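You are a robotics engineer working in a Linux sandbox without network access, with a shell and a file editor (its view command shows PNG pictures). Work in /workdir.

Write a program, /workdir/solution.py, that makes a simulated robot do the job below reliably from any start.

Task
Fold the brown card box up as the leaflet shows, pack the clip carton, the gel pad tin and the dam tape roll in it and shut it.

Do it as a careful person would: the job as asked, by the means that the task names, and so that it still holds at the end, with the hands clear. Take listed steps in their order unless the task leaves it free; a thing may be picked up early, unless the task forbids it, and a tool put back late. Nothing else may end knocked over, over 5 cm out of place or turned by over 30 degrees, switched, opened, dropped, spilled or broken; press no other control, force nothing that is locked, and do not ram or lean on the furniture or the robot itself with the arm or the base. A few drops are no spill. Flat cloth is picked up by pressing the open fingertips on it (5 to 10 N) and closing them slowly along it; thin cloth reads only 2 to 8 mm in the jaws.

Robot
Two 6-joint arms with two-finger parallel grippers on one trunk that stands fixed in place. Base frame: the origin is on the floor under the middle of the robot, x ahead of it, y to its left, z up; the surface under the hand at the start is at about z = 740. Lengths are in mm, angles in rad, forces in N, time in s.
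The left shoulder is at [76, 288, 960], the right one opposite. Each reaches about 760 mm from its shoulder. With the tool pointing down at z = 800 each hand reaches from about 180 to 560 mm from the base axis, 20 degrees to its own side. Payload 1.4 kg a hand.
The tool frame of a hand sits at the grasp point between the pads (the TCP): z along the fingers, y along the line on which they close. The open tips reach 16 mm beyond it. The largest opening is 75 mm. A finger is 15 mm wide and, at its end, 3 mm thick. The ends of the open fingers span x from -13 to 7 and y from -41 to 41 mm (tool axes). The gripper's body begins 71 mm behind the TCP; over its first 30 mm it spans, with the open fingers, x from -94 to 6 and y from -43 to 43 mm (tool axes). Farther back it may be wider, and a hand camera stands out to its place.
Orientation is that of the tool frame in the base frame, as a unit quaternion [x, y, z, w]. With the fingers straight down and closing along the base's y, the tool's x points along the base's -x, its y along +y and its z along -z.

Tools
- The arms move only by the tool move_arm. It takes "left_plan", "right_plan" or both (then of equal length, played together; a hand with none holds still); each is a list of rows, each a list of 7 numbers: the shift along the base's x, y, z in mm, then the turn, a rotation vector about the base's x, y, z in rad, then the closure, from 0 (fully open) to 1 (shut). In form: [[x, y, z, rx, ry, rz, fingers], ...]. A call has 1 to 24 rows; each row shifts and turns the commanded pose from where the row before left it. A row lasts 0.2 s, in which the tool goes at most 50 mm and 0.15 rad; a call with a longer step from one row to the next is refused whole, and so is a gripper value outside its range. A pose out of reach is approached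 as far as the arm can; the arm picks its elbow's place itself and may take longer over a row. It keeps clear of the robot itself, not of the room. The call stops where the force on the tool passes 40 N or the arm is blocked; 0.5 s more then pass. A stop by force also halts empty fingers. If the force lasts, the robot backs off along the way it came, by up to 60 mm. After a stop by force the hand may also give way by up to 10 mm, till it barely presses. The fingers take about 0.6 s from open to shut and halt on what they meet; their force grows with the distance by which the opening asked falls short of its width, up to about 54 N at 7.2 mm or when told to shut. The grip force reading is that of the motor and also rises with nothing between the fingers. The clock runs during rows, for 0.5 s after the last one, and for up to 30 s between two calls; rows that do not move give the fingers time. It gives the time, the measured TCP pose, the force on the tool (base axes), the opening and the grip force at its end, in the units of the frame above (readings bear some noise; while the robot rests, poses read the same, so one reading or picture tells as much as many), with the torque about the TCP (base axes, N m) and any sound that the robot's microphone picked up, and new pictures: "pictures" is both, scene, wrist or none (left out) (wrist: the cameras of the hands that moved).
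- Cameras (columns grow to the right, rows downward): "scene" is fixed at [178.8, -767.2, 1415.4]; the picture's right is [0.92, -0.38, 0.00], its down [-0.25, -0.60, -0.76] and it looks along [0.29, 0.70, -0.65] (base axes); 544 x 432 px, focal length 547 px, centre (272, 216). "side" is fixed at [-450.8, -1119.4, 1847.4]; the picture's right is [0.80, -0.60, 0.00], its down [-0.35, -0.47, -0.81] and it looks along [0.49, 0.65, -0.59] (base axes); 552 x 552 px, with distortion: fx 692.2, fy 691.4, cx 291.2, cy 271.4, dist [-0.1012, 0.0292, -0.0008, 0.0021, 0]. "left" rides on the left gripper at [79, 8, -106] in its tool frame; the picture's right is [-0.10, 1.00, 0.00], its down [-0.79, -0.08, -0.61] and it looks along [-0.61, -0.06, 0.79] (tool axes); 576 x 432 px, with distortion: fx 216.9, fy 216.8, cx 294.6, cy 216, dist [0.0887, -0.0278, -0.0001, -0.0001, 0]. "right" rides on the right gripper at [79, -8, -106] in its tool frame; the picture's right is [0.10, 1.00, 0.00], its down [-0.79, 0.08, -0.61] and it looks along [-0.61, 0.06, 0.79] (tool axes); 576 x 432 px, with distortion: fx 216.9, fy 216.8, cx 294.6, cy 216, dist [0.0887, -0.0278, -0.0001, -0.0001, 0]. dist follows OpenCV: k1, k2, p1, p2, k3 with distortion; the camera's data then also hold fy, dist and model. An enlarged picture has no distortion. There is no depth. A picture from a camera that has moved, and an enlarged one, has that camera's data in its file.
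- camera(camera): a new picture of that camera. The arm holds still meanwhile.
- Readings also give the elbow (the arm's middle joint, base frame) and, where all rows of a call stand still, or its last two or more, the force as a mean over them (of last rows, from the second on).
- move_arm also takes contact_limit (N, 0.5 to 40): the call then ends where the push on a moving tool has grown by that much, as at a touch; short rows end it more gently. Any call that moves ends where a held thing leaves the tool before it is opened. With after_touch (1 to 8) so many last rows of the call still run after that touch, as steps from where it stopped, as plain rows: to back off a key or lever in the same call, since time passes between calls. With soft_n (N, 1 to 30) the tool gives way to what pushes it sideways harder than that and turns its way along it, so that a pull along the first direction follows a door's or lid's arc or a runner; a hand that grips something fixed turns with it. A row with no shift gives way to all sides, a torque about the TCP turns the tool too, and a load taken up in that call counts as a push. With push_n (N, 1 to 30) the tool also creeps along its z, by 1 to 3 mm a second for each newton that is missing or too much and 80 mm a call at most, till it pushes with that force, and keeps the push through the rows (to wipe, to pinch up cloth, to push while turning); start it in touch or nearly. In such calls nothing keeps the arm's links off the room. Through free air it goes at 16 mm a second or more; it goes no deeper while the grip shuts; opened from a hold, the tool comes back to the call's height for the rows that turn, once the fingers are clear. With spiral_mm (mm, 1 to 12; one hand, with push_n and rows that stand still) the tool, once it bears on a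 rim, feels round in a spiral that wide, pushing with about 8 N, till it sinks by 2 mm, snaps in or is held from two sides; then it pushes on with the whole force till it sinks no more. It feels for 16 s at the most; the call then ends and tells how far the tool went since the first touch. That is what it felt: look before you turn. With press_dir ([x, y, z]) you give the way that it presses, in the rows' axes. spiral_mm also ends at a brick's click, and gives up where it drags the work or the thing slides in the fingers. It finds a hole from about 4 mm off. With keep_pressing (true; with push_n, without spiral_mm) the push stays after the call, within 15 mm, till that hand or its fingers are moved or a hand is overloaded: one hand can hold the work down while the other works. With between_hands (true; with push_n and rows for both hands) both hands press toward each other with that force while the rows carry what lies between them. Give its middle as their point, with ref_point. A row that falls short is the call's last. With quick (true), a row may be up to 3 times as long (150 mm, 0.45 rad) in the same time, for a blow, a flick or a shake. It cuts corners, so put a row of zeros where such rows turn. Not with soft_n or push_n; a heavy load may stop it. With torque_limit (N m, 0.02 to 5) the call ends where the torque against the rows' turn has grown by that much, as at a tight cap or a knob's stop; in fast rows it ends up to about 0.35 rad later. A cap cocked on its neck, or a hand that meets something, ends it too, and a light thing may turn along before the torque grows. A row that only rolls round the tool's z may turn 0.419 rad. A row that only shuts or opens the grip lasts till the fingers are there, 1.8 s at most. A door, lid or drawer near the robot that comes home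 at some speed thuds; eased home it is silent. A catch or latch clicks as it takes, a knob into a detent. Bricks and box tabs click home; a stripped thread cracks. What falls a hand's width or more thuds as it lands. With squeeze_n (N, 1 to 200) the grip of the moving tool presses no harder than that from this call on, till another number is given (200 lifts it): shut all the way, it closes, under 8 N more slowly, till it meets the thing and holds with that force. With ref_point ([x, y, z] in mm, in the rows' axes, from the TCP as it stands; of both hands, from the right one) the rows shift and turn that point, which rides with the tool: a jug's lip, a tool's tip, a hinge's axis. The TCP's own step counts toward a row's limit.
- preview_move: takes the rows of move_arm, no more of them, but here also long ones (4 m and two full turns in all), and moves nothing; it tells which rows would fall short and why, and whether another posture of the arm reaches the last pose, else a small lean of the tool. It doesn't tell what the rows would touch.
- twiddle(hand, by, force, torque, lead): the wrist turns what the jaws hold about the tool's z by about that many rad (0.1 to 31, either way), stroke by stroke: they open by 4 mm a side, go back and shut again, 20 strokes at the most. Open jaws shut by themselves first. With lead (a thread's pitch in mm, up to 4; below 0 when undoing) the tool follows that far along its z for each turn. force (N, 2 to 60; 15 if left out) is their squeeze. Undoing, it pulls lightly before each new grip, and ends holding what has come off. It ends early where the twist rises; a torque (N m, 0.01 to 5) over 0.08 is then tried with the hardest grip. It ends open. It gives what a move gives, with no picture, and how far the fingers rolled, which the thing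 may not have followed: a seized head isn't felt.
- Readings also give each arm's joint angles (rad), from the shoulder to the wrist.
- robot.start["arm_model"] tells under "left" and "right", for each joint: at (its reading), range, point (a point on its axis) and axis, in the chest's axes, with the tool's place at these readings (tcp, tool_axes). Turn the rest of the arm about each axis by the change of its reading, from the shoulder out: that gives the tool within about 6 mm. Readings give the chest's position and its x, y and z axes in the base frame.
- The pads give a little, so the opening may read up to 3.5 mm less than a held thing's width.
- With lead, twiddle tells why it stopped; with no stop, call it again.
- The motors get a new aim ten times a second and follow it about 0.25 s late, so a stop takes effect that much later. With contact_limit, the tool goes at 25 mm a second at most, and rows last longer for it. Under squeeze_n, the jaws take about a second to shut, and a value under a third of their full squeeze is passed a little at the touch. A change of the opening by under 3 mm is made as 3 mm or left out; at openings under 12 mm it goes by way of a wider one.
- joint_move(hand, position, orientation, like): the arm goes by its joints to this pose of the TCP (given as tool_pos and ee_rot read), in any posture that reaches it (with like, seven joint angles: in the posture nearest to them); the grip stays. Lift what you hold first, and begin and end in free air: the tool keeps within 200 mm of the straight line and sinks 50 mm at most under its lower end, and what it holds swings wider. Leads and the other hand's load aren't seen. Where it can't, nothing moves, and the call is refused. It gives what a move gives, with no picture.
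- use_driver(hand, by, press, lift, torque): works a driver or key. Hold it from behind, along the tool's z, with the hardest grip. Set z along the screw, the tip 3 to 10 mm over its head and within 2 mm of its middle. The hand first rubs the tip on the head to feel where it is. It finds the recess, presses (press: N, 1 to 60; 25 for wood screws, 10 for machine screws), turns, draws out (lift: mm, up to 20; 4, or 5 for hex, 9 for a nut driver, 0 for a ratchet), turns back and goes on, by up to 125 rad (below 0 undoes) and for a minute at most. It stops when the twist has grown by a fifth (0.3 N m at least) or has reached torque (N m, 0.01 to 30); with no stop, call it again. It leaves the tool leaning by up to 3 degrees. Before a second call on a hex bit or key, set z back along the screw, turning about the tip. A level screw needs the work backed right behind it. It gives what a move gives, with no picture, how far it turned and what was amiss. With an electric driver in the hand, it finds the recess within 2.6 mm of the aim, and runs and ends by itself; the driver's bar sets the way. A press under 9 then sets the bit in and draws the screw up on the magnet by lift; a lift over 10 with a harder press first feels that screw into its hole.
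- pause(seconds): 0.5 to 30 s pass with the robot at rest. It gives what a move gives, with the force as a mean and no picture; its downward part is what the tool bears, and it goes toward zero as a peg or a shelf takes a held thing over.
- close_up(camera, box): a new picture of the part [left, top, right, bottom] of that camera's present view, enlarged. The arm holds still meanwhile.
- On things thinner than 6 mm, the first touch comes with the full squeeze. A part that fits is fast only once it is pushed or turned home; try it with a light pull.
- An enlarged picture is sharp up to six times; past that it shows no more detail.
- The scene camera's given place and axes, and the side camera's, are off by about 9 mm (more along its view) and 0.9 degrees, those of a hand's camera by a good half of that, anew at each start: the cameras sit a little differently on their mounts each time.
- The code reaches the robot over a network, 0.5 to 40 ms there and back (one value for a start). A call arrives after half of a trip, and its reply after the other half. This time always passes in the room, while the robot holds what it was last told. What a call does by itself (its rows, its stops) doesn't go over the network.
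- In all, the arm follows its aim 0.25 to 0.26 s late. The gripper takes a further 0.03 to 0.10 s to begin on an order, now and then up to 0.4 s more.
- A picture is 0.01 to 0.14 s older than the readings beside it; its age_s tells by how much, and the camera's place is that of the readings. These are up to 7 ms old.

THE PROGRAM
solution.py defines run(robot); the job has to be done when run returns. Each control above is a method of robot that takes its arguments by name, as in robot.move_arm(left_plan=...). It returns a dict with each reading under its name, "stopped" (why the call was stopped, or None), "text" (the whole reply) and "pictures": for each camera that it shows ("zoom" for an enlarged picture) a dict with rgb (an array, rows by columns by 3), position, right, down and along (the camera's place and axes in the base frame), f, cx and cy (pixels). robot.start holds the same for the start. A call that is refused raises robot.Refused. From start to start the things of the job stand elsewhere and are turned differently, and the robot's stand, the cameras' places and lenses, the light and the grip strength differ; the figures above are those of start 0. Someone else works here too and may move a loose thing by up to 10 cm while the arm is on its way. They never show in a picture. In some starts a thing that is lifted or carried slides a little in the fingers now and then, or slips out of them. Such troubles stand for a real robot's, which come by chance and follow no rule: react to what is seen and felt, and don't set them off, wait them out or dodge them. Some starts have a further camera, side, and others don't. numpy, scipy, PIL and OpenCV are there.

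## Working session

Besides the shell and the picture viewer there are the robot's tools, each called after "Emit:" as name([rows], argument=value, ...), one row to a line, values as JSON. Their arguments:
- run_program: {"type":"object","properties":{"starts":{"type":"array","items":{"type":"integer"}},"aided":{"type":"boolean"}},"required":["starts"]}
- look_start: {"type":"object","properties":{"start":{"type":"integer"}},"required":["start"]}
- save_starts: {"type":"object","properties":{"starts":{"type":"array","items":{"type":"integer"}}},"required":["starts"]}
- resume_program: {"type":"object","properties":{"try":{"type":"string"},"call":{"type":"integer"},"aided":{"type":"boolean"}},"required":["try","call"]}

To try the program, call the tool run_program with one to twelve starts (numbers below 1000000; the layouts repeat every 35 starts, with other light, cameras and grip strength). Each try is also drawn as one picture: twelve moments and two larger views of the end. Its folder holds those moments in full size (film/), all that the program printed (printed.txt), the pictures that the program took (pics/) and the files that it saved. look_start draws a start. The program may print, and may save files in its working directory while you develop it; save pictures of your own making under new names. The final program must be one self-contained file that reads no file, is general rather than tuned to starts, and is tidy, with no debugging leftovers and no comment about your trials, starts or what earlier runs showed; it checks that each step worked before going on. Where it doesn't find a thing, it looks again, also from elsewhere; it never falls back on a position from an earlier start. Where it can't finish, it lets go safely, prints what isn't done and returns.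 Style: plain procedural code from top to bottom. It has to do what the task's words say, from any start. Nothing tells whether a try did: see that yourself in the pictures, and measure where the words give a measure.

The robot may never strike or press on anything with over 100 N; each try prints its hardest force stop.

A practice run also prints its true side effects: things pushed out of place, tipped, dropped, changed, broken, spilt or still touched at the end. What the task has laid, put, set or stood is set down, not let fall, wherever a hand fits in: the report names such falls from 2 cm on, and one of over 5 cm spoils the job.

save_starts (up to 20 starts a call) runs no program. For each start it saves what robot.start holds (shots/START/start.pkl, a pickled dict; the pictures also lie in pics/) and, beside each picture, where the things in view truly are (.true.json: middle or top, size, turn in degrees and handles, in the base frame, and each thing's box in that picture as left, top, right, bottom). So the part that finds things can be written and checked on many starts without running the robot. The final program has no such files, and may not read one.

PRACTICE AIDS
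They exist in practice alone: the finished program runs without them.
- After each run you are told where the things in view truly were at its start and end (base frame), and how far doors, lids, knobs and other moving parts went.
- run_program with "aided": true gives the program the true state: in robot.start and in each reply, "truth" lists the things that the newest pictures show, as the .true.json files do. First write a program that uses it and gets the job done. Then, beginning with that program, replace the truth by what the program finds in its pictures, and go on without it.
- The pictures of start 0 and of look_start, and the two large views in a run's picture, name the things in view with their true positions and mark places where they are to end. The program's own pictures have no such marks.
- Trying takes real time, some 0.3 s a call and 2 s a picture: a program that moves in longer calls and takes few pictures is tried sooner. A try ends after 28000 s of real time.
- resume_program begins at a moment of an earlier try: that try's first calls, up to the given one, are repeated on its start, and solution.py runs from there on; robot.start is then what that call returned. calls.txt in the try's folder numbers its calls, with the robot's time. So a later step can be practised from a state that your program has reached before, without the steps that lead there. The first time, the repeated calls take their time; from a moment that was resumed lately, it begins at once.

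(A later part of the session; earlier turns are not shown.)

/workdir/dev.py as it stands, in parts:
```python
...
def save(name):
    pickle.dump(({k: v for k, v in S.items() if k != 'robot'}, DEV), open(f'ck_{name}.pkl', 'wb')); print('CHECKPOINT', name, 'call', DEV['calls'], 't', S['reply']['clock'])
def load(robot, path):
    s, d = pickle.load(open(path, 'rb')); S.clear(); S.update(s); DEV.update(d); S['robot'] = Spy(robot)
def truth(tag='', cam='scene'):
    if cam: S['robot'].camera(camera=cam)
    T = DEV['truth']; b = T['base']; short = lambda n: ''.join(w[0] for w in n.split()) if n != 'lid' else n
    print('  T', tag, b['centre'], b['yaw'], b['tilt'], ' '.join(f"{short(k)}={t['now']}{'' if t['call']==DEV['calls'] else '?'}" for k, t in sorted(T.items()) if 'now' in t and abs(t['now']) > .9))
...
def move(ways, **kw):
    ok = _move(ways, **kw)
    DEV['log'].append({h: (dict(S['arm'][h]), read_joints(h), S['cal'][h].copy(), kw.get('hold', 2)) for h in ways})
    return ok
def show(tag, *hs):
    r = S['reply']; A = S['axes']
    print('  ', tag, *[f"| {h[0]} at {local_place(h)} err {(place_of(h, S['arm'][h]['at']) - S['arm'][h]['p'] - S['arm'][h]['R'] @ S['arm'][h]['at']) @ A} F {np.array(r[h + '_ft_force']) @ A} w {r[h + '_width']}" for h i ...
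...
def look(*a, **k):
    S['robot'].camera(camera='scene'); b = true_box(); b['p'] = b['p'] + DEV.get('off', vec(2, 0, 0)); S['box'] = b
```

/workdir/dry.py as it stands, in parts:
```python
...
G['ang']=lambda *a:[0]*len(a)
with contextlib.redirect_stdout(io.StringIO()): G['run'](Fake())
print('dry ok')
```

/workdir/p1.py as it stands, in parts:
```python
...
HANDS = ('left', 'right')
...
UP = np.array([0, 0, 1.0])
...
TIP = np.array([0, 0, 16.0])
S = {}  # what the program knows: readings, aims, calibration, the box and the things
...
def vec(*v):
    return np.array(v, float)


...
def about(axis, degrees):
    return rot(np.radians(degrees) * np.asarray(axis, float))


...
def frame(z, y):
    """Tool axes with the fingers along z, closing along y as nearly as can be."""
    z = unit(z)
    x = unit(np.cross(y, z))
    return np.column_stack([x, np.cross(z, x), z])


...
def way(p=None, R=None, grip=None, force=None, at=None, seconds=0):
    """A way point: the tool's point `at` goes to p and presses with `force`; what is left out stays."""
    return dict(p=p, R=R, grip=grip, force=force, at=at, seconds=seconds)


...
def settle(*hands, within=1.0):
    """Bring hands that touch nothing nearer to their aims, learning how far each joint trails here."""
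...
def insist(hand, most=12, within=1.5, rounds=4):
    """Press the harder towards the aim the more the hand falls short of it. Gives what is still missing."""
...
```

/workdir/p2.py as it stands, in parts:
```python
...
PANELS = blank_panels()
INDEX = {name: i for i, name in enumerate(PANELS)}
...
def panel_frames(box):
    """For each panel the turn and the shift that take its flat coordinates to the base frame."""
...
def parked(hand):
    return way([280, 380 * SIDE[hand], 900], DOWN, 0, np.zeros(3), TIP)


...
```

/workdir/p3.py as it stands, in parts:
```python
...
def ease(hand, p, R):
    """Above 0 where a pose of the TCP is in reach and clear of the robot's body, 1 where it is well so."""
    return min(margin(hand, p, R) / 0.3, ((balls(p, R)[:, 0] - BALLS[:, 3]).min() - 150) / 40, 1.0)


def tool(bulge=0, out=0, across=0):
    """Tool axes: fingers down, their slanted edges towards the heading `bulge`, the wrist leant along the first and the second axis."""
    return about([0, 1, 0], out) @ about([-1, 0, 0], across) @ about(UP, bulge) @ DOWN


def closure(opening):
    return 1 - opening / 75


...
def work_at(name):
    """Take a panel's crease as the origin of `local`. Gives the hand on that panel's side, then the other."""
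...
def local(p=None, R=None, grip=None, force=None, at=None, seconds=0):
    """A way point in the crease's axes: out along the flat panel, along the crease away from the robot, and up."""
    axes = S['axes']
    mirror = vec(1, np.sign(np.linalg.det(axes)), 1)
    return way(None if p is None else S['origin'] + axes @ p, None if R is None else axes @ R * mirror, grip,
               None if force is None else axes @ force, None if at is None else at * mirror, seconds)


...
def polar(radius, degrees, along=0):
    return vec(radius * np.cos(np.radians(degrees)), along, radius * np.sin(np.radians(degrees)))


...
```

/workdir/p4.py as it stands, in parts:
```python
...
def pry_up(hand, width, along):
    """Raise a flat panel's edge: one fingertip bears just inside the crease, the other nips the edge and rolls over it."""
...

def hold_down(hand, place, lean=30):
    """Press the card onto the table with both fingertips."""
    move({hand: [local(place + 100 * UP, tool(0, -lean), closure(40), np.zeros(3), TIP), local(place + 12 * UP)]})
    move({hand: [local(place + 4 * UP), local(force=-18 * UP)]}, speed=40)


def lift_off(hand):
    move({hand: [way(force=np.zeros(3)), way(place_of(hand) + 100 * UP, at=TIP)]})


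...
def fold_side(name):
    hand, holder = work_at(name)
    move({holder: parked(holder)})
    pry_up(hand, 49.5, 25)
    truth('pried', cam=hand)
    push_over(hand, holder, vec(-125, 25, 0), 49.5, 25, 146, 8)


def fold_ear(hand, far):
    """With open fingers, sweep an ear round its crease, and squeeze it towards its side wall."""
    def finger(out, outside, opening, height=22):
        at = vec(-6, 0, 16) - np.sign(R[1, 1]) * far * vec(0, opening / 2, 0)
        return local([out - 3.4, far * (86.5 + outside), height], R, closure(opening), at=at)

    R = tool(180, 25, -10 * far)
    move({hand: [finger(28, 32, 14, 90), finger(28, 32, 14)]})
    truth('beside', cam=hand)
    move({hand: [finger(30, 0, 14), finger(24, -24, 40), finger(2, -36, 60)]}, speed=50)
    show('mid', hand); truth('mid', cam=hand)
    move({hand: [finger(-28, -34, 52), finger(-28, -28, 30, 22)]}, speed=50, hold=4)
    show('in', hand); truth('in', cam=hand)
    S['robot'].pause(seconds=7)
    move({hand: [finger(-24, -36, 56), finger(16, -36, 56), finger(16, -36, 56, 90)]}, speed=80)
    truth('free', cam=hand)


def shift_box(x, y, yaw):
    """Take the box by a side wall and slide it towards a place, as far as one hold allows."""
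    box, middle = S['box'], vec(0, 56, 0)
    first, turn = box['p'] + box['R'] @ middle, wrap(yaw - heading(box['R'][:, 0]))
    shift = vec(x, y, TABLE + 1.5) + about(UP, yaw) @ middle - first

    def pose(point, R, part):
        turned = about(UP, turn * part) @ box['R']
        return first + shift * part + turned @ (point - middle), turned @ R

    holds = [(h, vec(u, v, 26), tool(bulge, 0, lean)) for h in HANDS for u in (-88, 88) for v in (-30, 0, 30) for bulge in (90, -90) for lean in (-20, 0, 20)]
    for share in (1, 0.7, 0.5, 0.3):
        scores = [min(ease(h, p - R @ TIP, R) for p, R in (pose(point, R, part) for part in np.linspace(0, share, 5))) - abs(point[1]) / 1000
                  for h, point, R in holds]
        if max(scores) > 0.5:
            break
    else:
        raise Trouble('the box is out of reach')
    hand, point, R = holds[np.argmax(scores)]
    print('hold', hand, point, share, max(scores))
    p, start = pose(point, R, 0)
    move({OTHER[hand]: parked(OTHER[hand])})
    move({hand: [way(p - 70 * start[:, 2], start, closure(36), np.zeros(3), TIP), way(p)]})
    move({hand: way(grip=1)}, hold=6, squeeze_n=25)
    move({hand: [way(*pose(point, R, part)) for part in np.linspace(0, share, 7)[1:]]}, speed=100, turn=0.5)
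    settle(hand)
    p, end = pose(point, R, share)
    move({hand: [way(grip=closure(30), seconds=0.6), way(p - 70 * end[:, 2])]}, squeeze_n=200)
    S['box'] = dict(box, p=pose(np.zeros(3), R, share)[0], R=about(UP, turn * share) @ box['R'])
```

Emit:
resume_program(try="039_start12", call=80, aided=true)

```text
start 12: the program ran to its end; ended at 309 s after 44 calls; force stops 0; side effects: kit box is still touched; picture: runs/040_start12/film.png
truly, at the start (base frame, mm): brown card box middle [316.0, -39.0, 741.0], turned -86.0 degrees; clip carton middle [433.0, -305.0, 750.0], turned 31.0 degrees; brown card box inside top [318.0, -39.0, 743.0], turned -86.0 degrees; gel pad tin middle [323.0, -341.0, 749.0], turned -97.0 degrees; dam tape roll middle [405.0, 160.0, 749.0], turned -166.0 degrees; brown card box left side middle [308.0, 72.0, 741.0], turned to 0.0 degrees (shut 90.0, open 0.0); brown card box left front ear middle [214.0, 65.0, 741.0], turned to -0.0 degrees (shut 90.0, open 0.0); brown card box front wall middle [223.0, -46.0, 741.0], turned to -0.0 degrees (shut 90.0, open 0.0); brown card box wall top middle [195.0, -48.0, 741.0], turned to -0.0 degrees (shut 90.0, open 0.0); brown card box inner wall middle [168.0, -50.0, 741.0], turned to -0.0 degrees (shut 90.0, open 0.0); brown card box left back ear middle [401.0, 78.0, 741.0], turned to 0.0 degrees (shut 90.0, open 0.0); brown card box back wall middle [410.0, -33.0, 741.0], turned to -0.0 degrees (shut 90.0, open 0.0); brown card box right side middle [324.0, -150.0, 741.0], turned to 0.0 degrees (shut 90.0, open 0.0); brown card box right front ear middle [229.0, -157.0, 741.0], turned to -0.0 degrees (shut 90.0, open 0.0); brown card box left lid wing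 middle [494.0, 74.0, 741.0], turned to 0.0 degrees (shut 90.0, open 0.0); brown card box right back ear middle [417.0, -143.0, 741.0], turned to 0.0 degrees (shut 90.0, open 0.0)
truly, at the end (base frame, mm): brown card box middle [372.0, -48.0, 741.0], turned 0.0 degrees; clip carton middle [433.0, -305.0, 750.0], turned 31.0 degrees; brown card box inside top [372.0, -47.0, 743.0], turned 0.0 degrees; gel pad tin middle [323.0, -341.0, 749.0], turned -97.0 degrees; dam tape roll middle [273.0, 234.0, 749.0], turned 85.0 degrees; brown card box back wall middle [371.0, 46.0, 741.0], turned to 0.2 degrees (shut 90.0, open 0.0); brown card box right front ear middle [462.0, -142.0, 766.0], turned to 1.5 degrees (shut 90.0, open 0.0); brown card box left side middle [282.0, -49.0, 766.0], turned to 82.3 degrees (shut 90.0, open 0.0); brown card box right side middle [462.0, -48.0, 766.0], turned to 82.1 degrees (shut 90.0, open 0.0); brown card box left back ear middle [281.0, 44.0, 766.0], turned to 0.1 degrees (shut 90.0, open 0.0); brown card box right back ear middle [461.0, 46.0, 766.0], turned to 0.2 degrees (shut 90.0, open 0.0); brown card box front wall middle [372.0, -142.0, 741.0], turned to -0.0 degrees (shut 90.0, open 0.0); brown card box wall top middle [373.0, -170.0, 741.0], turned to -0.1 degrees (shut 90.0, open 0.0); brown card box inner wall middle [373.0, -197.0, 742.0], turned to 1.4 degrees (shut 90.0, open 0.0); brown card box lid middle [370.0, 134.0, 742.0], turned to -0.1 degrees (shut 90.0, open 0.0); brown card box left front ear middle [283.0, -144.0, 766.0], turned to 1.1 degrees (shut 90.0, open 0.0)
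truly, parts that move: brown card box left side turns from 90 (shut) to 0 (open) degrees: 0 at the start, 0 to 138.7 on the way, 82.3 at the end; brown card box left front ear turns from 90 (shut) to 0 (open) degrees: -0 at the start, -8.6 to 11.1 on the way, 1.1 at the end; brown card box front wall turns from 90 (shut) to 0 (open) degrees: -0 at the start, -3.9 to 1.6 on the way, -0 at the end; brown card box wall top turns from 90 (shut) to 0 (open) degrees: -0 at the start, -0.3 to 1.3 on the way, -0.1 at the end; brown card box inner wall turns from 90 (shut) to 0 (open) degrees: -0 at the start, -0 to 1.7 on the way, 1.4 at the end; brown card box left back ear turns from 90 (shut) to 0 (open) degrees: 0 at the start, -8.5 to 10.9 on the way, 0.1 at the end; brown card box back wall turns from 90 (shut) to 0 (open) degrees: -0 at the start, -4.4 to 1.2 on the way, 0.2 at the end; brown card box right side turns from 90 (shut) to 0 (open) degrees: 0 at the start, 0 to 138.2 on the way, 82.1 at the end
  T beside [369.0, -48.0, 741.0] 0.0 0 ls=82.0 rs=82.1
   mid | l at [ 21.6 -74.9  19.1] err [ 23.  -24.4  -2.9] F [ 8.6 -7.8  6.5] w 59.4 gap 71
  T mid [369.0, -48.0, 743.0] 0.0 1 bw=-4.2 fw=1.4 lbe=10.9 ls=116.3 lid=3.1 rs=82.1
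   in | l at [ -7.8 -79.8  19. ] err [ 23.6 -21.3  -3. ] F [ 6.7 -8.   4.1] w 29.4 gap 39
  T in [369.0, -48.0, 742.0] 0.0 1 bw=-2.1 fw=1.3 lbe=6.8 ls=116.1 lid=1.6 rs=82.1
  T free [370.0, -47.0, 741.0] -1.0 0 fw=1.0 lbe=1.1 ls=82.4 lid=1.2? rs=82.0
  T beside [370.0, -47.0, 741.0] -1.0 0 fw=1.0 lbe=1.1? ls=82.3 rbe=1.3 rs=82.1
   mid | l at [22.6 77.5 24.8] err [24.  27.   2.8] F [ 8.7 -1.6  0.9] w 60.2 gap 79
  T mid [370.0, -47.0, 743.0] -1.0 1 bw=-4.4 fw=1.6 lbe=1.1? ls=82.3 lid=3.2 rbe=12.2 rs=114.5
   in | l at [-16.9  83.3  30.3] err [14.5 24.8  8.3] F [1.9 6.7 1.3] w 30.0 gap 43
  T in [370.0, -47.0, 742.0] -1.0 0 bw=-1.1 fw=1.1 lbe=1.1? ls=82.3 rbe=5.0 rs=114.8
  T free [370.0, -47.0, 741.0] 0.0 0 lbe=1.1? ls=82.3 rbe=1.2 rs=82.1
  T beside [371.0, -47.0, 741.0] 0.0 0 lbe=1.1 ls=82.3 rbe=1.2 rs=82.1
   mid | r at [ 16.5 -76.9  17.5] err [ 17.9 -26.4  -4.5] F [ 7.3 -7.2  4.6] w 59.9 gap 71
  T mid [371.0, -47.0, 743.0] 0.0 1 bw=1.2 fw=-3.9 iw=1.7 lfe=11.1 ls=114.5 rbe=1.2 rs=82.1 wt=1.3
   in | r at [-11.4 -78.9  18.8] err [ 20.  -20.4  -3.2] F [ 4.  -6.6  4.5] w 30.0 gap 40
  T in [371.0, -47.0, 742.0] 0.0 0 fw=-1.1 iw=1.4 lfe=4.4 ls=117.0 rbe=1.2 rs=82.0
  T free [372.0, -48.0, 741.0] 1.0 0 iw=1.3 lfe=1.1 ls=82.4 rbe=1.2 rs=82.0
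  T beside [372.0, -48.0, 741.0] 1.0 0 iw=1.3 lfe=1.1 ls=82.4 rbe=1.2 rfe=1.2 rs=82.1
   mid | r at [17.9 81.8 23. ] err [19.3 31.3  1. ] F [ 7.2  0.5 -0.4] w 59.1 gap 77
  T mid [372.0, -48.0, 743.0] 1.0 1 bw=1.2 fw=-3.9 iw=1.6 lfe=1.1 ls=82.3 rfe=12.6 rs=111.9 wt=1.2
   in | r at [-16.8  86.4  30.4] err [14.6 27.9  8.4] F [3.5 8.2 0. ] w 29.7 gap 45
  T in [372.0, -48.0, 742.0] 1.0 0 fw=-1.1 iw=1.4 lfe=1.1 ls=82.3 rfe=6.4 rs=111.0
  T free [372.0, -48.0, 741.0] 0.0 0 iw=1.4 lfe=1.1 ls=82.3 rfe=1.5 rs=82.1
  T ears [372.0, -48.0, 741.0] 0.0 0 iw=1.4 lfe=1.1 ls=82.3 rfe=1.5 rs=82.1
CHECKPOINT ears call 124 t 308.6
```

```bash
cd /workdir; python - <<'E'
s=open('p4.py').read()
i=s.index('def fold_ear('); j=s.index('def shift_box(')
s=s[:i]+'''def on_panel(name, angle, point, R):
    """Where a point and axes of the flat blank come to lie when their panel is folded so far."""
    angles = S['box']['angles'].copy()
    angles[INDEX[name]] = angle
    turn, shift = (part[INDEX[name]] for part in panel_frames(dict(S['box'], angles=angles)))
    return shift + turn @ point, turn @ R


def fold_ear(hand, name):
    """Take an ear by its faces from above and turn it well past the right angle."""
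    s, end = np.sign(PANELS[name][3][0])
    point, top, options = vec(111 * s, 108 * end, 0), 141, []
    for face in (1, -1):
        for lean in (0, -15, 15):
            for first in (0, 8, 16):
                R = about(UP, lean) @ frame([-s, 0, 0], [0, 0, face])
                poses = [on_panel(name, angle, point, R) for angle in np.linspace(first, top, 10)]
                options.append((min(ease(hand, p - R @ TIP, R) for p, R in poses) - first / 100 - abs(lean) / 100, poses))
    score, poses = max(options, key=lambda option: option[0])
    print(name, [round(o[0], 2) for o in options])
    p, R = poses[0]
    move({hand: [way(p + 80 * UP, R, closure(44), np.zeros(3), TIP), way(p)]})
    settle(hand)
    move({hand: way(grip=1)}, hold=4)
    show('gripped', hand); truth('gripped', cam=hand)
    move({hand: [way(*pose) for pose in poses[1:]]}, turn=0.6, hold=3)
    show('in', hand); truth('in', cam=hand)
    S['robot'].pause(seconds=7)
    move({hand: [way(*pose) for pose in poses[-2:4:-1]]}, turn=0.6)
    move({hand: [way(grip=closure(24), seconds=0.6), way(poses[5][0] + 80 * UP)]})
    truth('free', cam=hand)


'''+s[j:]
open('p4.py','w').write(s)
E
cat > x4.py <<'E'
def run(robot):
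    load(robot,'/workdir/runs/039_start12/ck_pose2.pkl')
    for wall in ('back','front'):
        F,H=work_at(wall+' wall')
        move({F:parked(F)})
        hold_down(H,vec(-165,0,0))
        for side in ('left','right'): fold_ear(F,f'{side} {wall} ear')
        lift_off(H)
    move({h:parked(h) for h in HANDS}); look()
    truth('ears'); save('ears')
E
./mk.sh p1.py p2.py p3.py p4.py dev.py x4.py; sed -i 's/with contextlib.redirect_stdout(io.StringIO()): G/with contextlib.redirect_stdout(sys.stdout if "-p" in sys.argv else io.StringIO()): G/; s/for n in (.truth.,/for n in ("show","insist","truth",/' dry.py; python dry.py -p
```

```text
left back ear [np.float64(-3.51), np.float64(-3.59), np.float64(-3.67), np.float64(-3.61), np.float64(-3.69), np.float64(-3.77), np.float64(-3.74), np.float64(-3.82), np.float64(-3.9), np.float64(-0.85), np.float64(-0.37), np.float64(0.08), np.float64(-0.57), np.float64(-0.06), np.float64(0.41), np.float64(-1.49), np.float64(-1.06), np.float64(-0.62)]
right back ear [np.float64(-3.33), np.float64(-3.25), np.float64(-3.84), np.float64(-3.61), np.float64(-3.42), np.float64(-3.76), np.float64(-3.35), np.float64(-3.46), np.float64(-3.89), np.float64(0.28), np.float64(0.2), np.float64(0.12), -3.48, -3.56, -3.64, np.float64(0.27), np.float64(0.19), np.float64(0.11)]
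left front ear [np.float64(0.23), np.float64(0.69), 0.84, np.float64(-0.62), np.float64(-0.18), np.float64(0.23), np.float64(0.74), 0.77, 0.69, np.float64(-3.3), np.float64(-3.43), np.float64(-3.57), np.float64(-3.46), np.float64(-3.6), np.float64(-3.74), np.float64(-3.47), np.float64(-3.59), np.float64(-3.71)]
right front ear [1.0, 0.92, 0.84, 0.85, 0.77, 0.69, np.float64(-0.74), np.float64(-0.83), np.float64(-0.89), np.float64(-3.14), np.float64(-3.84), np.float64(-3.6), np.float64(-3.33), np.float64(-3.92), np.float64(-3.65), np.float64(-3.29), np.float64(-3.62), np.float64(-3.87)]
dry ok!! line 806 ['l m=0.27 x=232'] gap=-23 [array([307., -18., 785.])]
!! line 809 ['l m=0.28 x=232'] gap=-18 [array([324.,  21., 788.])]
!! line 802 ['l m=-1.00 x=243'] gap=94 [array([462.,  60., 782.])]
   the left hand does not reach [420.  48. 863.]
!! line 806 ['l m=0.07 x=330'] gap=15 [array([436., -15., 785.])]
!! line 809 ['l m=0.08 x=330'] gap=21 [array([421.,  26., 787.])]
!! line 810 ['l m=-1.00 x=333'] gap=96 [array([421.,  26., 867.])]
   the left hand does not reach [421.  26. 827.]
!! line 747 ['l m=-0.02 x=306'] gap=298 [array([370.,  56., 767.])]
   the left hand does not reach [417.  29. 867.]
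```

```bash
cd /workdir; python - <<'E'
s=open('p4.py').read()
s=s.replace("for lean in (0, -15, 15):\n            for first","for lean in (0, -12, 12, -24, 24):\n            for first")
s=s.replace("min(ease(hand, p - R @ TIP, R) for p, R in poses) - first","min(ease(hand, p + lift * UP - R @ TIP, R) for p, R in poses for lift in (0, 50)) - first")
s=s.replace("print(name, [round(o[0], 2) for o in options])","print(name, np.argmax([o[0] for o in options]), score)")
s=s.replace("way(p + 80 * UP, R, closure(44)","way(p + 50 * UP, R, closure(44)").replace("poses[5][0] + 80 * UP","poses[5][0] + 50 * UP")
open('p4.py','w').write(s)
E
cat > x4.py <<'E'
def run(robot):
    load(robot,'/workdir/runs/039_start12/ck_sides.pkl')
    shift_box(365,0,0); move({h:parked(h) for h in HANDS}); look(); truth('moved'); save('pose2')
    for wall in ('back','front'):
        F,H=work_at(wall+' wall')
        move({F:parked(F)})
        hold_down(H,vec(-215,0,0))
        for side in ('left','right'): fold_ear(F,f'{side} {wall} ear')
        lift_off(H)
    move({h:parked(h) for h in HANDS}); look()
    truth('ears'); save('ears')
E
./mk.sh p1.py p2.py p3.py p4.py dev.py x4.py; python dry.py -p
```

```text
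hold right [-88.  30.  26.] 1 0.97
left back ear 20 0.72
right back ear 21 0.47393923556899653
left front ear 8 0.72
right front ear 0 0.7505735815478458
dry ok
```

Emit:
resume_program(try="039_start12", call=71, aided=true)

```text
start 12: the program ran to its end; ended at 363 s after 75 calls; force stops 0; side effects: none; picture: runs/041_start12/film.png
truly, at the start (base frame, mm): brown card box middle [316.0, -39.0, 741.0], turned -86.0 degrees; clip carton middle [433.0, -305.0, 750.0], turned 31.0 degrees; brown card box inside top [318.0, -39.0, 743.0], turned -86.0 degrees; gel pad tin middle [323.0, -341.0, 749.0], turned -97.0 degrees; dam tape roll middle [405.0, 160.0, 749.0], turned -166.0 degrees; brown card box left side middle [308.0, 72.0, 741.0], turned to 0.0 degrees (shut 90.0, open 0.0); brown card box left front ear middle [214.0, 65.0, 741.0], turned to -0.0 degrees (shut 90.0, open 0.0); brown card box front wall middle [223.0, -46.0, 741.0], turned to -0.0 degrees (shut 90.0, open 0.0); brown card box wall top middle [195.0, -48.0, 741.0], turned to -0.0 degrees (shut 90.0, open 0.0); brown card box inner wall middle [168.0, -50.0, 741.0], turned to -0.0 degrees (shut 90.0, open 0.0); brown card box left back ear middle [401.0, 78.0, 741.0], turned to 0.0 degrees (shut 90.0, open 0.0); brown card box back wall middle [410.0, -33.0, 741.0], turned to -0.0 degrees (shut 90.0, open 0.0); brown card box right side middle [324.0, -150.0, 741.0], turned to 0.0 degrees (shut 90.0, open 0.0); brown card box right front ear middle [229.0, -157.0, 741.0], turned to -0.0 degrees (shut 90.0, open 0.0); brown card box left lid wing middle [494.0, 74.0, 741.0], turned to 0.0 degrees (shut 90.0, open 0.0); brown card box right back ear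 middle [417.0, -143.0, 741.0], turned to 0.0 degrees (shut 90.0, open 0.0)
truly, at the end (base frame, mm): brown card box middle [360.0, 4.0, 742.0], turned 1.0 degrees; clip carton middle [433.0, -305.0, 750.0], turned 31.0 degrees; brown card box inside top [360.0, 6.0, 743.0], turned 1.0 degrees; gel pad tin middle [323.0, -341.0, 749.0], turned -97.0 degrees; dam tape roll middle [234.0, 256.0, 749.0], turned 84.0 degrees; brown card box lid flap middle [355.0, 271.0, 742.0], turned to 0.0 degrees (shut 90.0, open 0.0); brown card box left lid wing middle [256.0, 188.0, 742.0], turned to 0.3 degrees (shut 90.0, open 0.0); brown card box lid middle [357.0, 187.0, 741.0], turned to 1.0 degrees (shut 90.0, open 0.0); brown card box inner wall middle [362.0, -145.0, 742.0], turned to 0.6 degrees (shut 90.0, open 0.0); brown card box right lid wing middle [457.0, 191.0, 742.0], turned to 0.3 degrees (shut 90.0, open 0.0); brown card box wall top middle [362.0, -117.0, 742.0], turned to 0.3 degrees (shut 90.0, open 0.0); brown card box left back ear middle [295.0, 72.0, 770.0], turned to 82.8 degrees (shut 90.0, open 0.0); brown card box back wall middle [358.0, 98.0, 742.0], turned to -1.3 degrees (shut 90.0, open 0.0); brown card box left front ear middle [300.0, -66.0, 770.0], turned to 83.2 degrees (shut 90.0, open 0.0); brown card box front wall middle [361.0, -89.0, 742.0], turned to 0.2 degrees (shut 90.0, open 0.0); brown card box right back ear middle [422.0, 76.0, 770.0], turned to 78.6 degrees (shut 90.0, open 0.0)
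truly, parts that move: brown card box left side turns from 90 (shut) to 0 (open) degrees: 0 at the start, 0 to 138.7 on the way, 81.9 at the end; brown card box left front ear turns from 90 (shut) to 0 (open) degrees: -0 at the start, -8.6 to 141.1 on the way, 83.2 at the end; brown card box front wall turns from 90 (shut) to 0 (open) degrees: -0 at the start, -1.2 to 0.5 on the way, 0.2 at the end; brown card box wall top turns from 90 (shut) to 0 (open) degrees: -0 at the start, -0.5 to 0.5 on the way, 0.3 at the end; brown card box inner wall turns from 90 (shut) to 0 (open) degrees: -0 at the start, -0 to 1.1 on the way, 0.6 at the end; brown card box left back ear turns from 90 (shut) to 0 (open) degrees: 0 at the start, -8.5 to 140.4 on the way, 82.8 at the end; brown card box back wall turns from 90 (shut) to 0 (open) degrees: -0 at the start, -2.2 to 0.2 on the way, -1.3 at the end; brown card box right side turns from 90 (shut) to 0 (open) degrees: 0 at the start, 0 to 138.2 on the way, 82 at the end
hold right [-88.  30.  26.] 1 0.97
  T moved [360.0, 4.0, 742.0] 1.0 0 ls=82.4? rs=81.3?
CHECKPOINT pose2 call 83 t 219.5
left back ear 20 0.72
   gripped | l at [ 37.5 -77.7  25.2] err [ 0.2  0.5 -0.6] F [-0.3 -0.7  2.4] w 1.9 gap 169
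  T gripped [359.0, 4.0, 742.0] 1.0 0 lbe=15.6 ls=81.9 rs=81.3?
   in | l at [-33.6 -62.8  29.3] err [2.6 0.5 1.5] F [ 6.9 -4.6  1.2] w 1.9 gap 30
  T in [359.0, 4.0, 742.0] 1.0 1 lbe=140.1 ls=81.8 rs=81.3
  T free [359.0, 4.0, 742.0] 1.0 0 lbe=82.9 ls=82.0 rs=81.3?
right back ear 15 0.5131882352885117
   gripped | l at [40.5 91.7 23.1] err [ 1.5  1.5 -1.1] F [-4.1  5.6  0.8] w 1.9 gap 140
  T gripped [359.0, 4.0, 742.0] 1.0 0 lbe=82.9 ls=82.0? rs=82.1
   in | l at [-33.7  65.8  27.9] err [ 2.5  2.  -0.3] F [-3.5  7.3 -0.9] w 1.9 gap 65
  T in [359.0, 4.0, 742.0] 1.0 1 lbe=82.8 ls=82.0 rbe=140.6 rs=82.2
  T free [359.0, 5.0, 742.0] 1.0 0 fw=-1.2 lbe=82.8 ls=82.0? rbe=78.6 rs=82.2
left front ear 8 0.72
   gripped | r at [ 37.1 -77.6  25.9] err [-0.3  0.5  0.1] F [-0.6 -2.5  2.1] w 1.9 gap 172
  T gripped [359.0, 4.0, 742.0] 1.0 0 lbe=82.8 lfe=16.2 ls=82.1 rbe=78.6 rs=82.2?
   in | r at [-35.6 -63.4  27.7] err [ 0.8 -0.1 -0.1] F [ 5.6 -5.2 -0.5] w 1.9 gap 32
  T in [359.0, 4.0, 742.0] 1.0 0 lbe=82.8 lfe=140.7 ls=81.6 rbe=78.6 rs=82.2?
  T free [360.0, 4.0, 742.0] 1.0 0 lbe=82.8 lfe=83.3 ls=81.9 rbe=78.6 rs=82.2?
right front ear 0 0.6719754635643782
   gripped | r at [38.2 91.4 23.4] err [-0.8  1.2 -0.8] F [-4.5  5.4 -0.6] w 1.9 gap 141
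  T gripped [360.0, 4.0, 742.0] 1.0 0 lbe=82.8 lfe=83.3? ls=81.9? rbe=78.6 rs=81.8
   in | r at [-35.1  66.2  26.9] err [ 1.3  2.4 -1.4] F [-4.   9.1 -0.5] w 1.9 gap 66
  T in [360.0, 4.0, 742.0] 1.0 0 lbe=82.8 lfe=83.3? ls=81.9? rbe=78.6 rfe=141.0 rs=81.7
  T free [360.0, 4.0, 742.0] 1.0 0 bw=-1.3 lbe=82.8 lfe=83.3? ls=81.9? lid=1.0 rbe=78.6 rfe=78.1 rs=82.0
  T ears [360.0, 4.0, 742.0] 1.0 0 bw=-1.3 lbe=82.8 lfe=83.2 ls=81.9? lid=1.0 rbe=78.6 rfe=78.1? rs=82.0?
CHECKPOINT ears call 146 t 363.4
```

```bash
cd /workdir; cat >> p4.py <<'E'


def roll_front():
    hand, holder = work_at('inner wall')
    move({holder: parked(holder)})
    pry_up(hand, 47.2, 0)
    truth('pried', cam=hand)
    work_at('front wall')

    def fork(wall, roll, reach, lean, opening, force=0):
        tip = polar(49, wall) + polar(7, wall + roll / 2) + polar(reach, wall + roll) + polar(3, wall + roll - 90)
        R = tool(90, lean)
        return local(tip, R, closure(opening), polar(force, 180), vec(0, -np.sign(R[0, 1]) * opening / 2, 16))

    move({hand: [local([130, 0, 80], tool(90, 50), 1, np.zeros(3), TIP), local([114, 0, 6])]})
    hold_down(holder, vec(-95, 0, 0))
    move({hand: local([94, 0, 6])}, speed=40)
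    save('under')
    for state in ((10, 22, 35, 50, 0), (22, 28, 31, 53, 14), (42, 38, 26, 57, 34), (62, 48, 22, 58, 44, 1), (80, 55, 22, 58, 44, 2), (90, 62, 22, 56, 42, 4),
                  (90, 90, 24, 36, 37, 5), (90, 115, 26, 16, 33, 5), (90, 140, 27, 0, 27, 5)):
        move({hand: fork(*state)}, speed=40); show(state, hand); truth(cam=hand)
    save('rolled')
    move({hand: local([-3.5, 0, 22], at=TIP, grip=closure(18))}, speed=30); show('down', hand); truth(cam=hand)
    move({hand: local(grip=1)}, hold=8); show('pinch', hand); truth(cam=hand)
    move({hand: [local(grip=closure(30), force=np.zeros(3), seconds=0.8), local([0, 0, 110])]}); truth('free', cam=hand)
    lift_off(holder)
E
cat > x4.py <<'E'
def run(robot):
    load(robot,'/workdir/runs/041_start12/ck_ears.pkl')
    roll_front()
    move({h:parked(h) for h in HANDS}); look()
    truth('front'); save('front')
E
./mk.sh p1.py p2.py p3.py p4.py dev.py x4.py; python dry.py -v
```

```text
dry ok   line 847 ['l m=0.43 x=173'] gap=632 [array([280., 380., 916.])]
   line 735 ['r m=0.56 x=180'] gap=413 [array([ 365., -145.,  765.])]
   line 737 ['r m=0.85 x=227'] gap=428 [array([ 365., -145.,  758.])]
   line 738 ['r m=0.85 x=227'] gap=429 [array([ 365., -145.,  758.])]
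   line 739 ['r m=0.63 x=226'] gap=308 [array([ 365., -127.,  775.])]
   line 740 ['r m=0.72 x=226'] gap=318 [array([ 365., -135.,  770.])]
   line 741 ['r m=0.97 x=226'] gap=354 [array([ 365., -140.,  772.])]
   line 742 ['r m=0.71 x=226'] gap=346 [array([ 365., -140.,  850.])]
   line 857 ['r m=0.66 x=229'] gap=371 [array([ 366., -191.,  758.])]
   line 747 ['l m=0.47 x=176'] gap=192 [array([361.,  38., 767.])]
   line 748 ['l m=1.08 x=296'] gap=190 [array([361.,  38., 759.])]
   line 859 ['r m=0.65 x=260'] gap=170 [array([ 365., -171.,  758.])]
   line 863 ['r m=0.65 x=260'] gap=157 [array([ 365., -163.,  779.])]
   line 863 ['r m=0.60 x=260'] gap=147 [array([ 365., -155.,  790.])]
   line 863 ['r m=0.53 x=260'] gap=125 [array([ 365., -135.,  800.])]
   line 863 ['r m=0.53 x=259'] gap=99 [array([ 364., -109.,  803.])]
   line 863 ['r m=0.53 x=258'] gap=73 [array([363., -83., 804.])]
   line 863 ['r m=0.57 x=258'] gap=59 [array([363., -68., 801.])]
   line 863 ['r m=0.71 x=257'] gap=53 [array([363., -60., 801.])]
   line 863 ['r m=0.94 x=257'] gap=32 [array([363., -55., 797.])]
!! line 863 ['r m=0.70 x=256'] gap=-3 [array([363., -52., 790.])]
!! line 865 ['r m=0.72 x=256'] gap=-0 [array([363., -61., 780.])]
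!! line 866 ['r m=0.75 x=256'] gap=4 [array([363., -61., 780.])]
!! line 867 ['r m=0.47 x=256'] gap=4 [array([363., -65., 868.])]
!! line 752 ['l m=0.93 x=296'] gap=4 [array([362.,  36., 861.])]
   line 936 ['l m=0.43 x=173', 'r m=0.48 x=173'] gap=49 [array([280., 380., 916.]), array([ 280., -380.,  916.])]
```

```bash
cd /workdir; python - <<'E'
s=open('p4.py').read()
s=s.replace("def hold_down(hand, place, lean=30):","def hold_down(hand, place):").replace("tool(0, -lean), closure(40)","tool(0, -40), closure(20)").replace("vec(-125, 25, 0)","vec(-112, 25, 0)").replace("hold_down(holder, vec(-95, 0, 0))","hold_down(holder, vec(-100, 0, 0))")
open('p4.py','w').write(s)
E
./mk.sh p1.py p2.py p3.py p4.py dev.py x4.py; python dry.py
```

```text
dry ok
```

Emit:
resume_program(try="041_start12", call=146, aided=true)

```text
start 12: the program ran to its end; ended at 428 s after 45 calls; force stops 0; side effects: none; picture: runs/042_start12/film.png
truly, at the start (base frame, mm): brown card box middle [316.0, -39.0, 741.0], turned -86.0 degrees; clip carton middle [433.0, -305.0, 750.0], turned 31.0 degrees; brown card box inside top [318.0, -39.0, 743.0], turned -86.0 degrees; gel pad tin middle [323.0, -341.0, 749.0], turned -97.0 degrees; dam tape roll middle [405.0, 160.0, 749.0], turned -166.0 degrees; brown card box left side middle [308.0, 72.0, 741.0], turned to 0.0 degrees (shut 90.0, open 0.0); brown card box left front ear middle [214.0, 65.0, 741.0], turned to -0.0 degrees (shut 90.0, open 0.0); brown card box front wall middle [223.0, -46.0, 741.0], turned to -0.0 degrees (shut 90.0, open 0.0); brown card box wall top middle [195.0, -48.0, 741.0], turned to -0.0 degrees (shut 90.0, open 0.0); brown card box inner wall middle [168.0, -50.0,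 741.0], turned to -0.0 degrees (shut 90.0, open 0.0); brown card box left back ear middle [401.0, 78.0, 741.0], turned to 0.0 degrees (shut 90.0, open 0.0); brown card box back wall middle [410.0, -33.0, 741.0], turned to -0.0 degrees (shut 90.0, open 0.0); brown card box right side middle [324.0, -150.0, 741.0], turned to 0.0 degrees (shut 90.0, open 0.0); brown card box right front ear middle [229.0, -157.0, 741.0], turned to -0.0 degrees (shut 90.0, open 0.0); brown card box left lid wing middle [494.0, 74.0, 741.0], turned to 0.0 degrees (shut 90.0, open 0.0); brown card box right back ear middle [417.0, -143.0, 741.0], turned to 0.0 degrees (shut 90.0, open 0.0)
truly, at the end (base frame, mm): brown card box middle [362.0, 5.0, 741.0], turned 0.0 degrees; clip carton middle [433.0, -305.0, 750.0], turned 31.0 degrees; brown card box inside top [362.0, 6.0, 743.0], turned 0.0 degrees; gel pad tin middle [323.0, -341.0, 749.0], turned -97.0 degrees; dam tape roll middle [234.0, 256.0, 749.0], turned 84.0 degrees; brown card box lid flap middle [363.0, 271.0, 742.0], turned to 0.0 degrees (shut 90.0, open 0.0); brown card box left lid wing middle [263.0, 190.0, 742.0], turned to 0.3 degrees (shut 90.0, open 0.0); brown card box lid middle [363.0, 187.0, 742.0], turned to -0.1 degrees (shut 90.0, open 0.0); brown card box right lid wing middle [463.0, 190.0, 742.0], turned to 0.3 degrees (shut 90.0, open 0.0); brown card box inner wall middle [362.0, -80.0, 817.0], turned to 18.3 degrees (shut 90.0, open 0.0); brown card box wall top middle [362.0, -84.0, 790.0], turned to 15.8 degrees (shut 90.0, open 0.0); brown card box left back ear middle [291.0, 75.0, 775.0], turned to 81.6 degrees (shut 90.0, open 0.0); brown card box back wall middle [363.0, 98.0, 742.0], turned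 to 0.1 degrees (shut 90.0, open 0.0); brown card box left front ear middle [293.0, -60.0, 776.0], turned to 92.3 degrees (shut 90.0, open 0.0); brown card box front wall middle [362.0, -74.0, 764.0], turned to 67.2 degrees (shut 90.0, open 0.0); brown card box right back ear middle [434.0, 76.0, 775.0], turned to 78.6 degrees (shut 90.0, open 0.0)
truly, parts that move: brown card box left side turns from 90 (shut) to 0 (open) degrees: 0 at the start, 0 to 89.8 on the way, 66.6 at the end; brown card box left front ear turns from 90 (shut) to 0 (open) degrees: -0 at the start, -0.6 to 156.9 on the way, 92.3 at the end; brown card box front wall turns from 90 (shut) to 0 (open) degrees: -0 at the start, -1.2 to 118.8 on the way, 67.2 at the end; brown card box wall top turns from 90 (shut) to 0 (open) degrees: -0 at the start, -1 to 35.2 on the way, 15.8 at the end; brown card box inner wall turns from 90 (shut) to 0 (open) degrees: -0 at the start, -0 to 37.4 on the way, 18.3 at the end; brown card box left back ear turns from 90 (shut) to 0 (open) degrees: 0 at the start, -0.6 to 140.4 on the way, 81.6 at the end; brown card box back wall turns from 90 (shut) to 0 (open) degrees: -0 at the start, -2.2 to 0.2 on the way, 0.1 at the end; brown card box right side turns from 90 (shut) to 0 (open) degrees: 0 at the start, 0 to 88.3 on the way, 66.4 at the end
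 0.0 0 fw=7.0 iw=23.6 lbe=81.7 lfe=83.1 ls=81.9 rbe=78.6 rfe=83.2 rs=82.6 wt=4.7
   (22, 28, 31, 53, 14) | r at [80.3 -3.1 35.7] err [ 7.  -3.1 -8.6] F [ 3.5  3.4 -5.3] w 14.3 gap 174
  T  [362.0, 5.0, 741.0] 0.0 0 fw=10.7 iw=29.3 lbe=81.7 lfe=83.1 ls=81.8 rbe=78.6 rfe=83.2 rs=82.6 wt=8.0
   (42, 38, 26, 57, 34) | r at [54.  -1.6 59. ] err [ 6.7 -1.6 -5. ] F [ 5.   3.7 -2.1] w 33.8 gap 151
  T  [362.0, 5.0, 741.0] 0.0 0 fw=31.2 iw=35.7 lbe=81.7 lfe=83.1 ls=81.8 rbe=78.6 rfe=83.2 rs=82.6 wt=11.9
   (62, 48, 22, 58, 44, 1) | r at [19.9 -0.6 69.1] err [ 1.1 -0.6 -2.9] F [ 3.1  4.1 -3.8] w 44.6 gap 119
  T  [362.0, 5.0, 741.0] 0.0 0 fw=66.4 iw=25.9 lbe=81.7 lfe=84.5 ls=81.3 rbe=78.6 rfe=84.8 rs=81.8 wt=7.0
   (80, 55, 22, 58, 44, 2) | r at [-7.6 -2.  73.8] err [-0.6 -2.   1.2] F [ 3.1  4.2 -2.5] w 44.6 gap 91
  T  [362.0, 5.0, 741.0] 0.0 0 fw=87.7 iw=24.2 lbe=81.7 lfe=89.1 ls=80.8 rbe=78.6 rfe=89.1 rs=81.3 wt=5.9
   (90, 62, 22, 56, 42, 4) | r at [-24.1  -1.7  73.3] err [-2.5 -1.7  5.3] F [ 4.1 -1.1 -1.5] w 41.3 gap 74
  T  [362.0, 5.0, 741.0] 0.0 0 fw=93.1 iw=32.7 lbe=81.6 lfe=108.3 ls=80.5 rbe=78.6 rfe=109.5 rs=80.9 wt=12.4
   (90, 90, 24, 36, 37, 5) | r at [-37.8   0.2  68.5] err [-8.8  0.2 11.6] F [ 5.4 -1.7 -0.9] w 38.3 gap 61
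  T  [362.0, 5.0, 741.0] 0.0 0 fw=102.0 iw=34.7 lbe=81.6 lfe=141.0 ls=70.1 rbe=78.6 rfe=146.3 rs=71.9 wt=12.9
   (90, 115, 26, 16, 33, 5) | r at [-46.1   0.9  60.2] err [-15.4   0.9  15.7] F [ 7.  -6.7  4.6] w 32.4 gap 50
  T  [362.0, 5.0, 741.0] 0.0 0 fw=106.8 iw=37.3 lbe=81.6 lfe=149.1 ls=66.3 rbe=78.6 rfe=149.1 rs=66.3 wt=19.0
   (90, 140, 27, 0, 27, 5) | r at [-46.8   1.6  51.1] err [-20.6   1.6  18.4] F [ 7.8 -6.   6.6] w 27.5 gap 24
  T  [362.0, 5.0, 741.0] 0.0 0 fw=109.2 iw=36.5 lbe=81.6 lfe=150.0 ls=63.0 rbe=78.6 rfe=150.0 rs=63.0 wt=31.6
CHECKPOINT rolled call 181 t 415.6
   down | r at [-31.7   2.4  47.8] err [-28.2   2.4  25.8] F [ 0.5  3.4 13.2] w 18.4 gap 28
  T  [362.0, 5.0, 741.0] 0.0 0 fw=112.8 iw=27.8 lbe=81.6 lfe=153.1 ls=58.8 rbe=78.6 rfe=153.1 rs=58.8 wt=35.2
   pinch | r at [-31.5   2.7  45.6] err [-28.    2.7  23.6] F [ 1.1 -0.4 10.9] w 0.0 gap 29
  T  [362.0, 5.0, 741.0] 0.0 0 fw=118.8 iw=23.6 lbe=81.6 lfe=156.9 ls=51.2 rbe=78.6 rfe=157.6 rs=51.1 wt=31.1
  T free [362.0, 5.0, 741.0] 0.0 0 fw=67.2 iw=18.3 lbe=81.6 lfe=92.4 ls=66.6 rbe=78.6 rfe=92.7 rs=66.3 wt=15.8
  T front [362.0, 5.0, 741.0] 0.0 0 fw=67.2 iw=18.3 lbe=81.6 lfe=92.3 ls=66.6? rbe=78.6 rfe=92.7 rs=66.4? wt=15.8?
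CHECKPOINT front call 191 t 428.4
```

```bash
cd /workdir; head -5 runs/042_start12/printed.txt; python - <<'E'
s=open('p4.py').read()
i=s.index('def roll_front(')
s=s[:i]+'''def roll_front():
    hand, holder = work_at('inner wall')
    move({holder: parked(holder)})
    pry_up(hand, 47.2, 0)
    work_at('front wall')
    move({hand: [local([130, 0, 80], tool(90, 50), 1, np.zeros(3), TIP), local([114, 0, 6])]})
    hold_down(holder, vec(-100, 0, 0))
    move({hand: local([94, 0, 6])}, speed=40)
    save('under')
    roll_2()


def roll_2():
    hand, holder = work_at('front wall')

    def fork(wall, roll, reach, lean, opening, force):
        tip = polar(49, wall) + polar(7, wall + roll / 2) + polar(reach, wall + roll) + polar(3, wall + roll - 90)
        R = tool(90, lean)
        return local(tip, R, closure(opening), vec(force[0], 0, force[1]), vec(0, -np.sign(R[0, 1]) * opening / 2, 16))

    for state in ((10, 22, 35, 50, 0, (-1, 1)), (22, 28, 31, 53, 14, (-2, 2)), (42, 38, 26, 57, 34, (-2, 1)), (66, 40, 22, 58, 40, (-1, 0)), (82, 48, 22, 58, 44, (-1, -1)), (88, 65, 22, 54, 44, (-1, -2)),
                  (88, 90, 24, 36, 40, (-1, -3)), (88, 115, 26, 16, 36, (-1, -3)), (88, 140, 27, 0, 30, (-1, -3))):
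        move({hand: fork(*state)}, speed=40)
        if state[0] > 80: insist(hand, 10, 2, 2)
        show(state[:2], hand); print(S['arm'][hand]['force'] @ S['axes']); truth(cam=hand)
    save('rolled')
    move({hand: local([-3.5, 0, 22], at=TIP, grip=closure(18), force=-2 * UP)}, speed=30); show('down', hand); truth(cam=hand)
    move({hand: local(grip=1, force=np.zeros(3))}, hold=8); show('pinch', hand); truth(cam=hand)
    move({hand: [local(grip=closure(30), force=np.zeros(3), seconds=0.8), local([0, 0, 110])]}); truth('free', cam=hand)
    lift_off(holder)
'''
open('p4.py','w').write(s)
E
cat > x4.py <<'E'
def run(robot):
    load(robot,'/workdir/runs/042_start12/ck_under.pkl')
    roll_2()
    move({h:parked(h) for h in HANDS}); look()
    truth('front'); save('front')
E
./mk.sh p1.py p2.py p3.py p4.py dev.py x4.py; python dry.py
```

```text
  T pried [362.0, 5.0, 742.0] 0.0 0 iw=13.9 lbe=82.7 lfe=83.1 ls=81.8 lid=1.0? rbe=78.6 rfe=83.2 rs=82.6 wt=-1.0
CHECKPOINT under call 163 t 401.6
   (10, 22, 35, 50, 0) | r at [87.7 -3.2 24.9] err [ 1.6 -3.2 -2.1] F [ 2.8  4.2 -4. ] w 0.0 gap 177
  T  [362.0, 5.0, 741.0] 0.0 0 fw=7.0 iw=23.6 lbe=81.7 lfe=83.1 ls=81.9 rbe=78.6 rfe=83.2 rs=82.6 wt=4.7
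   (22, 28, 31, 53, 14) | r at [80.3 -3.1 35.7] err [ 7.  -3.1 -8.6] F [ 3.5  3.4 -5.3] w 14.3 gap 174
dry ok
```

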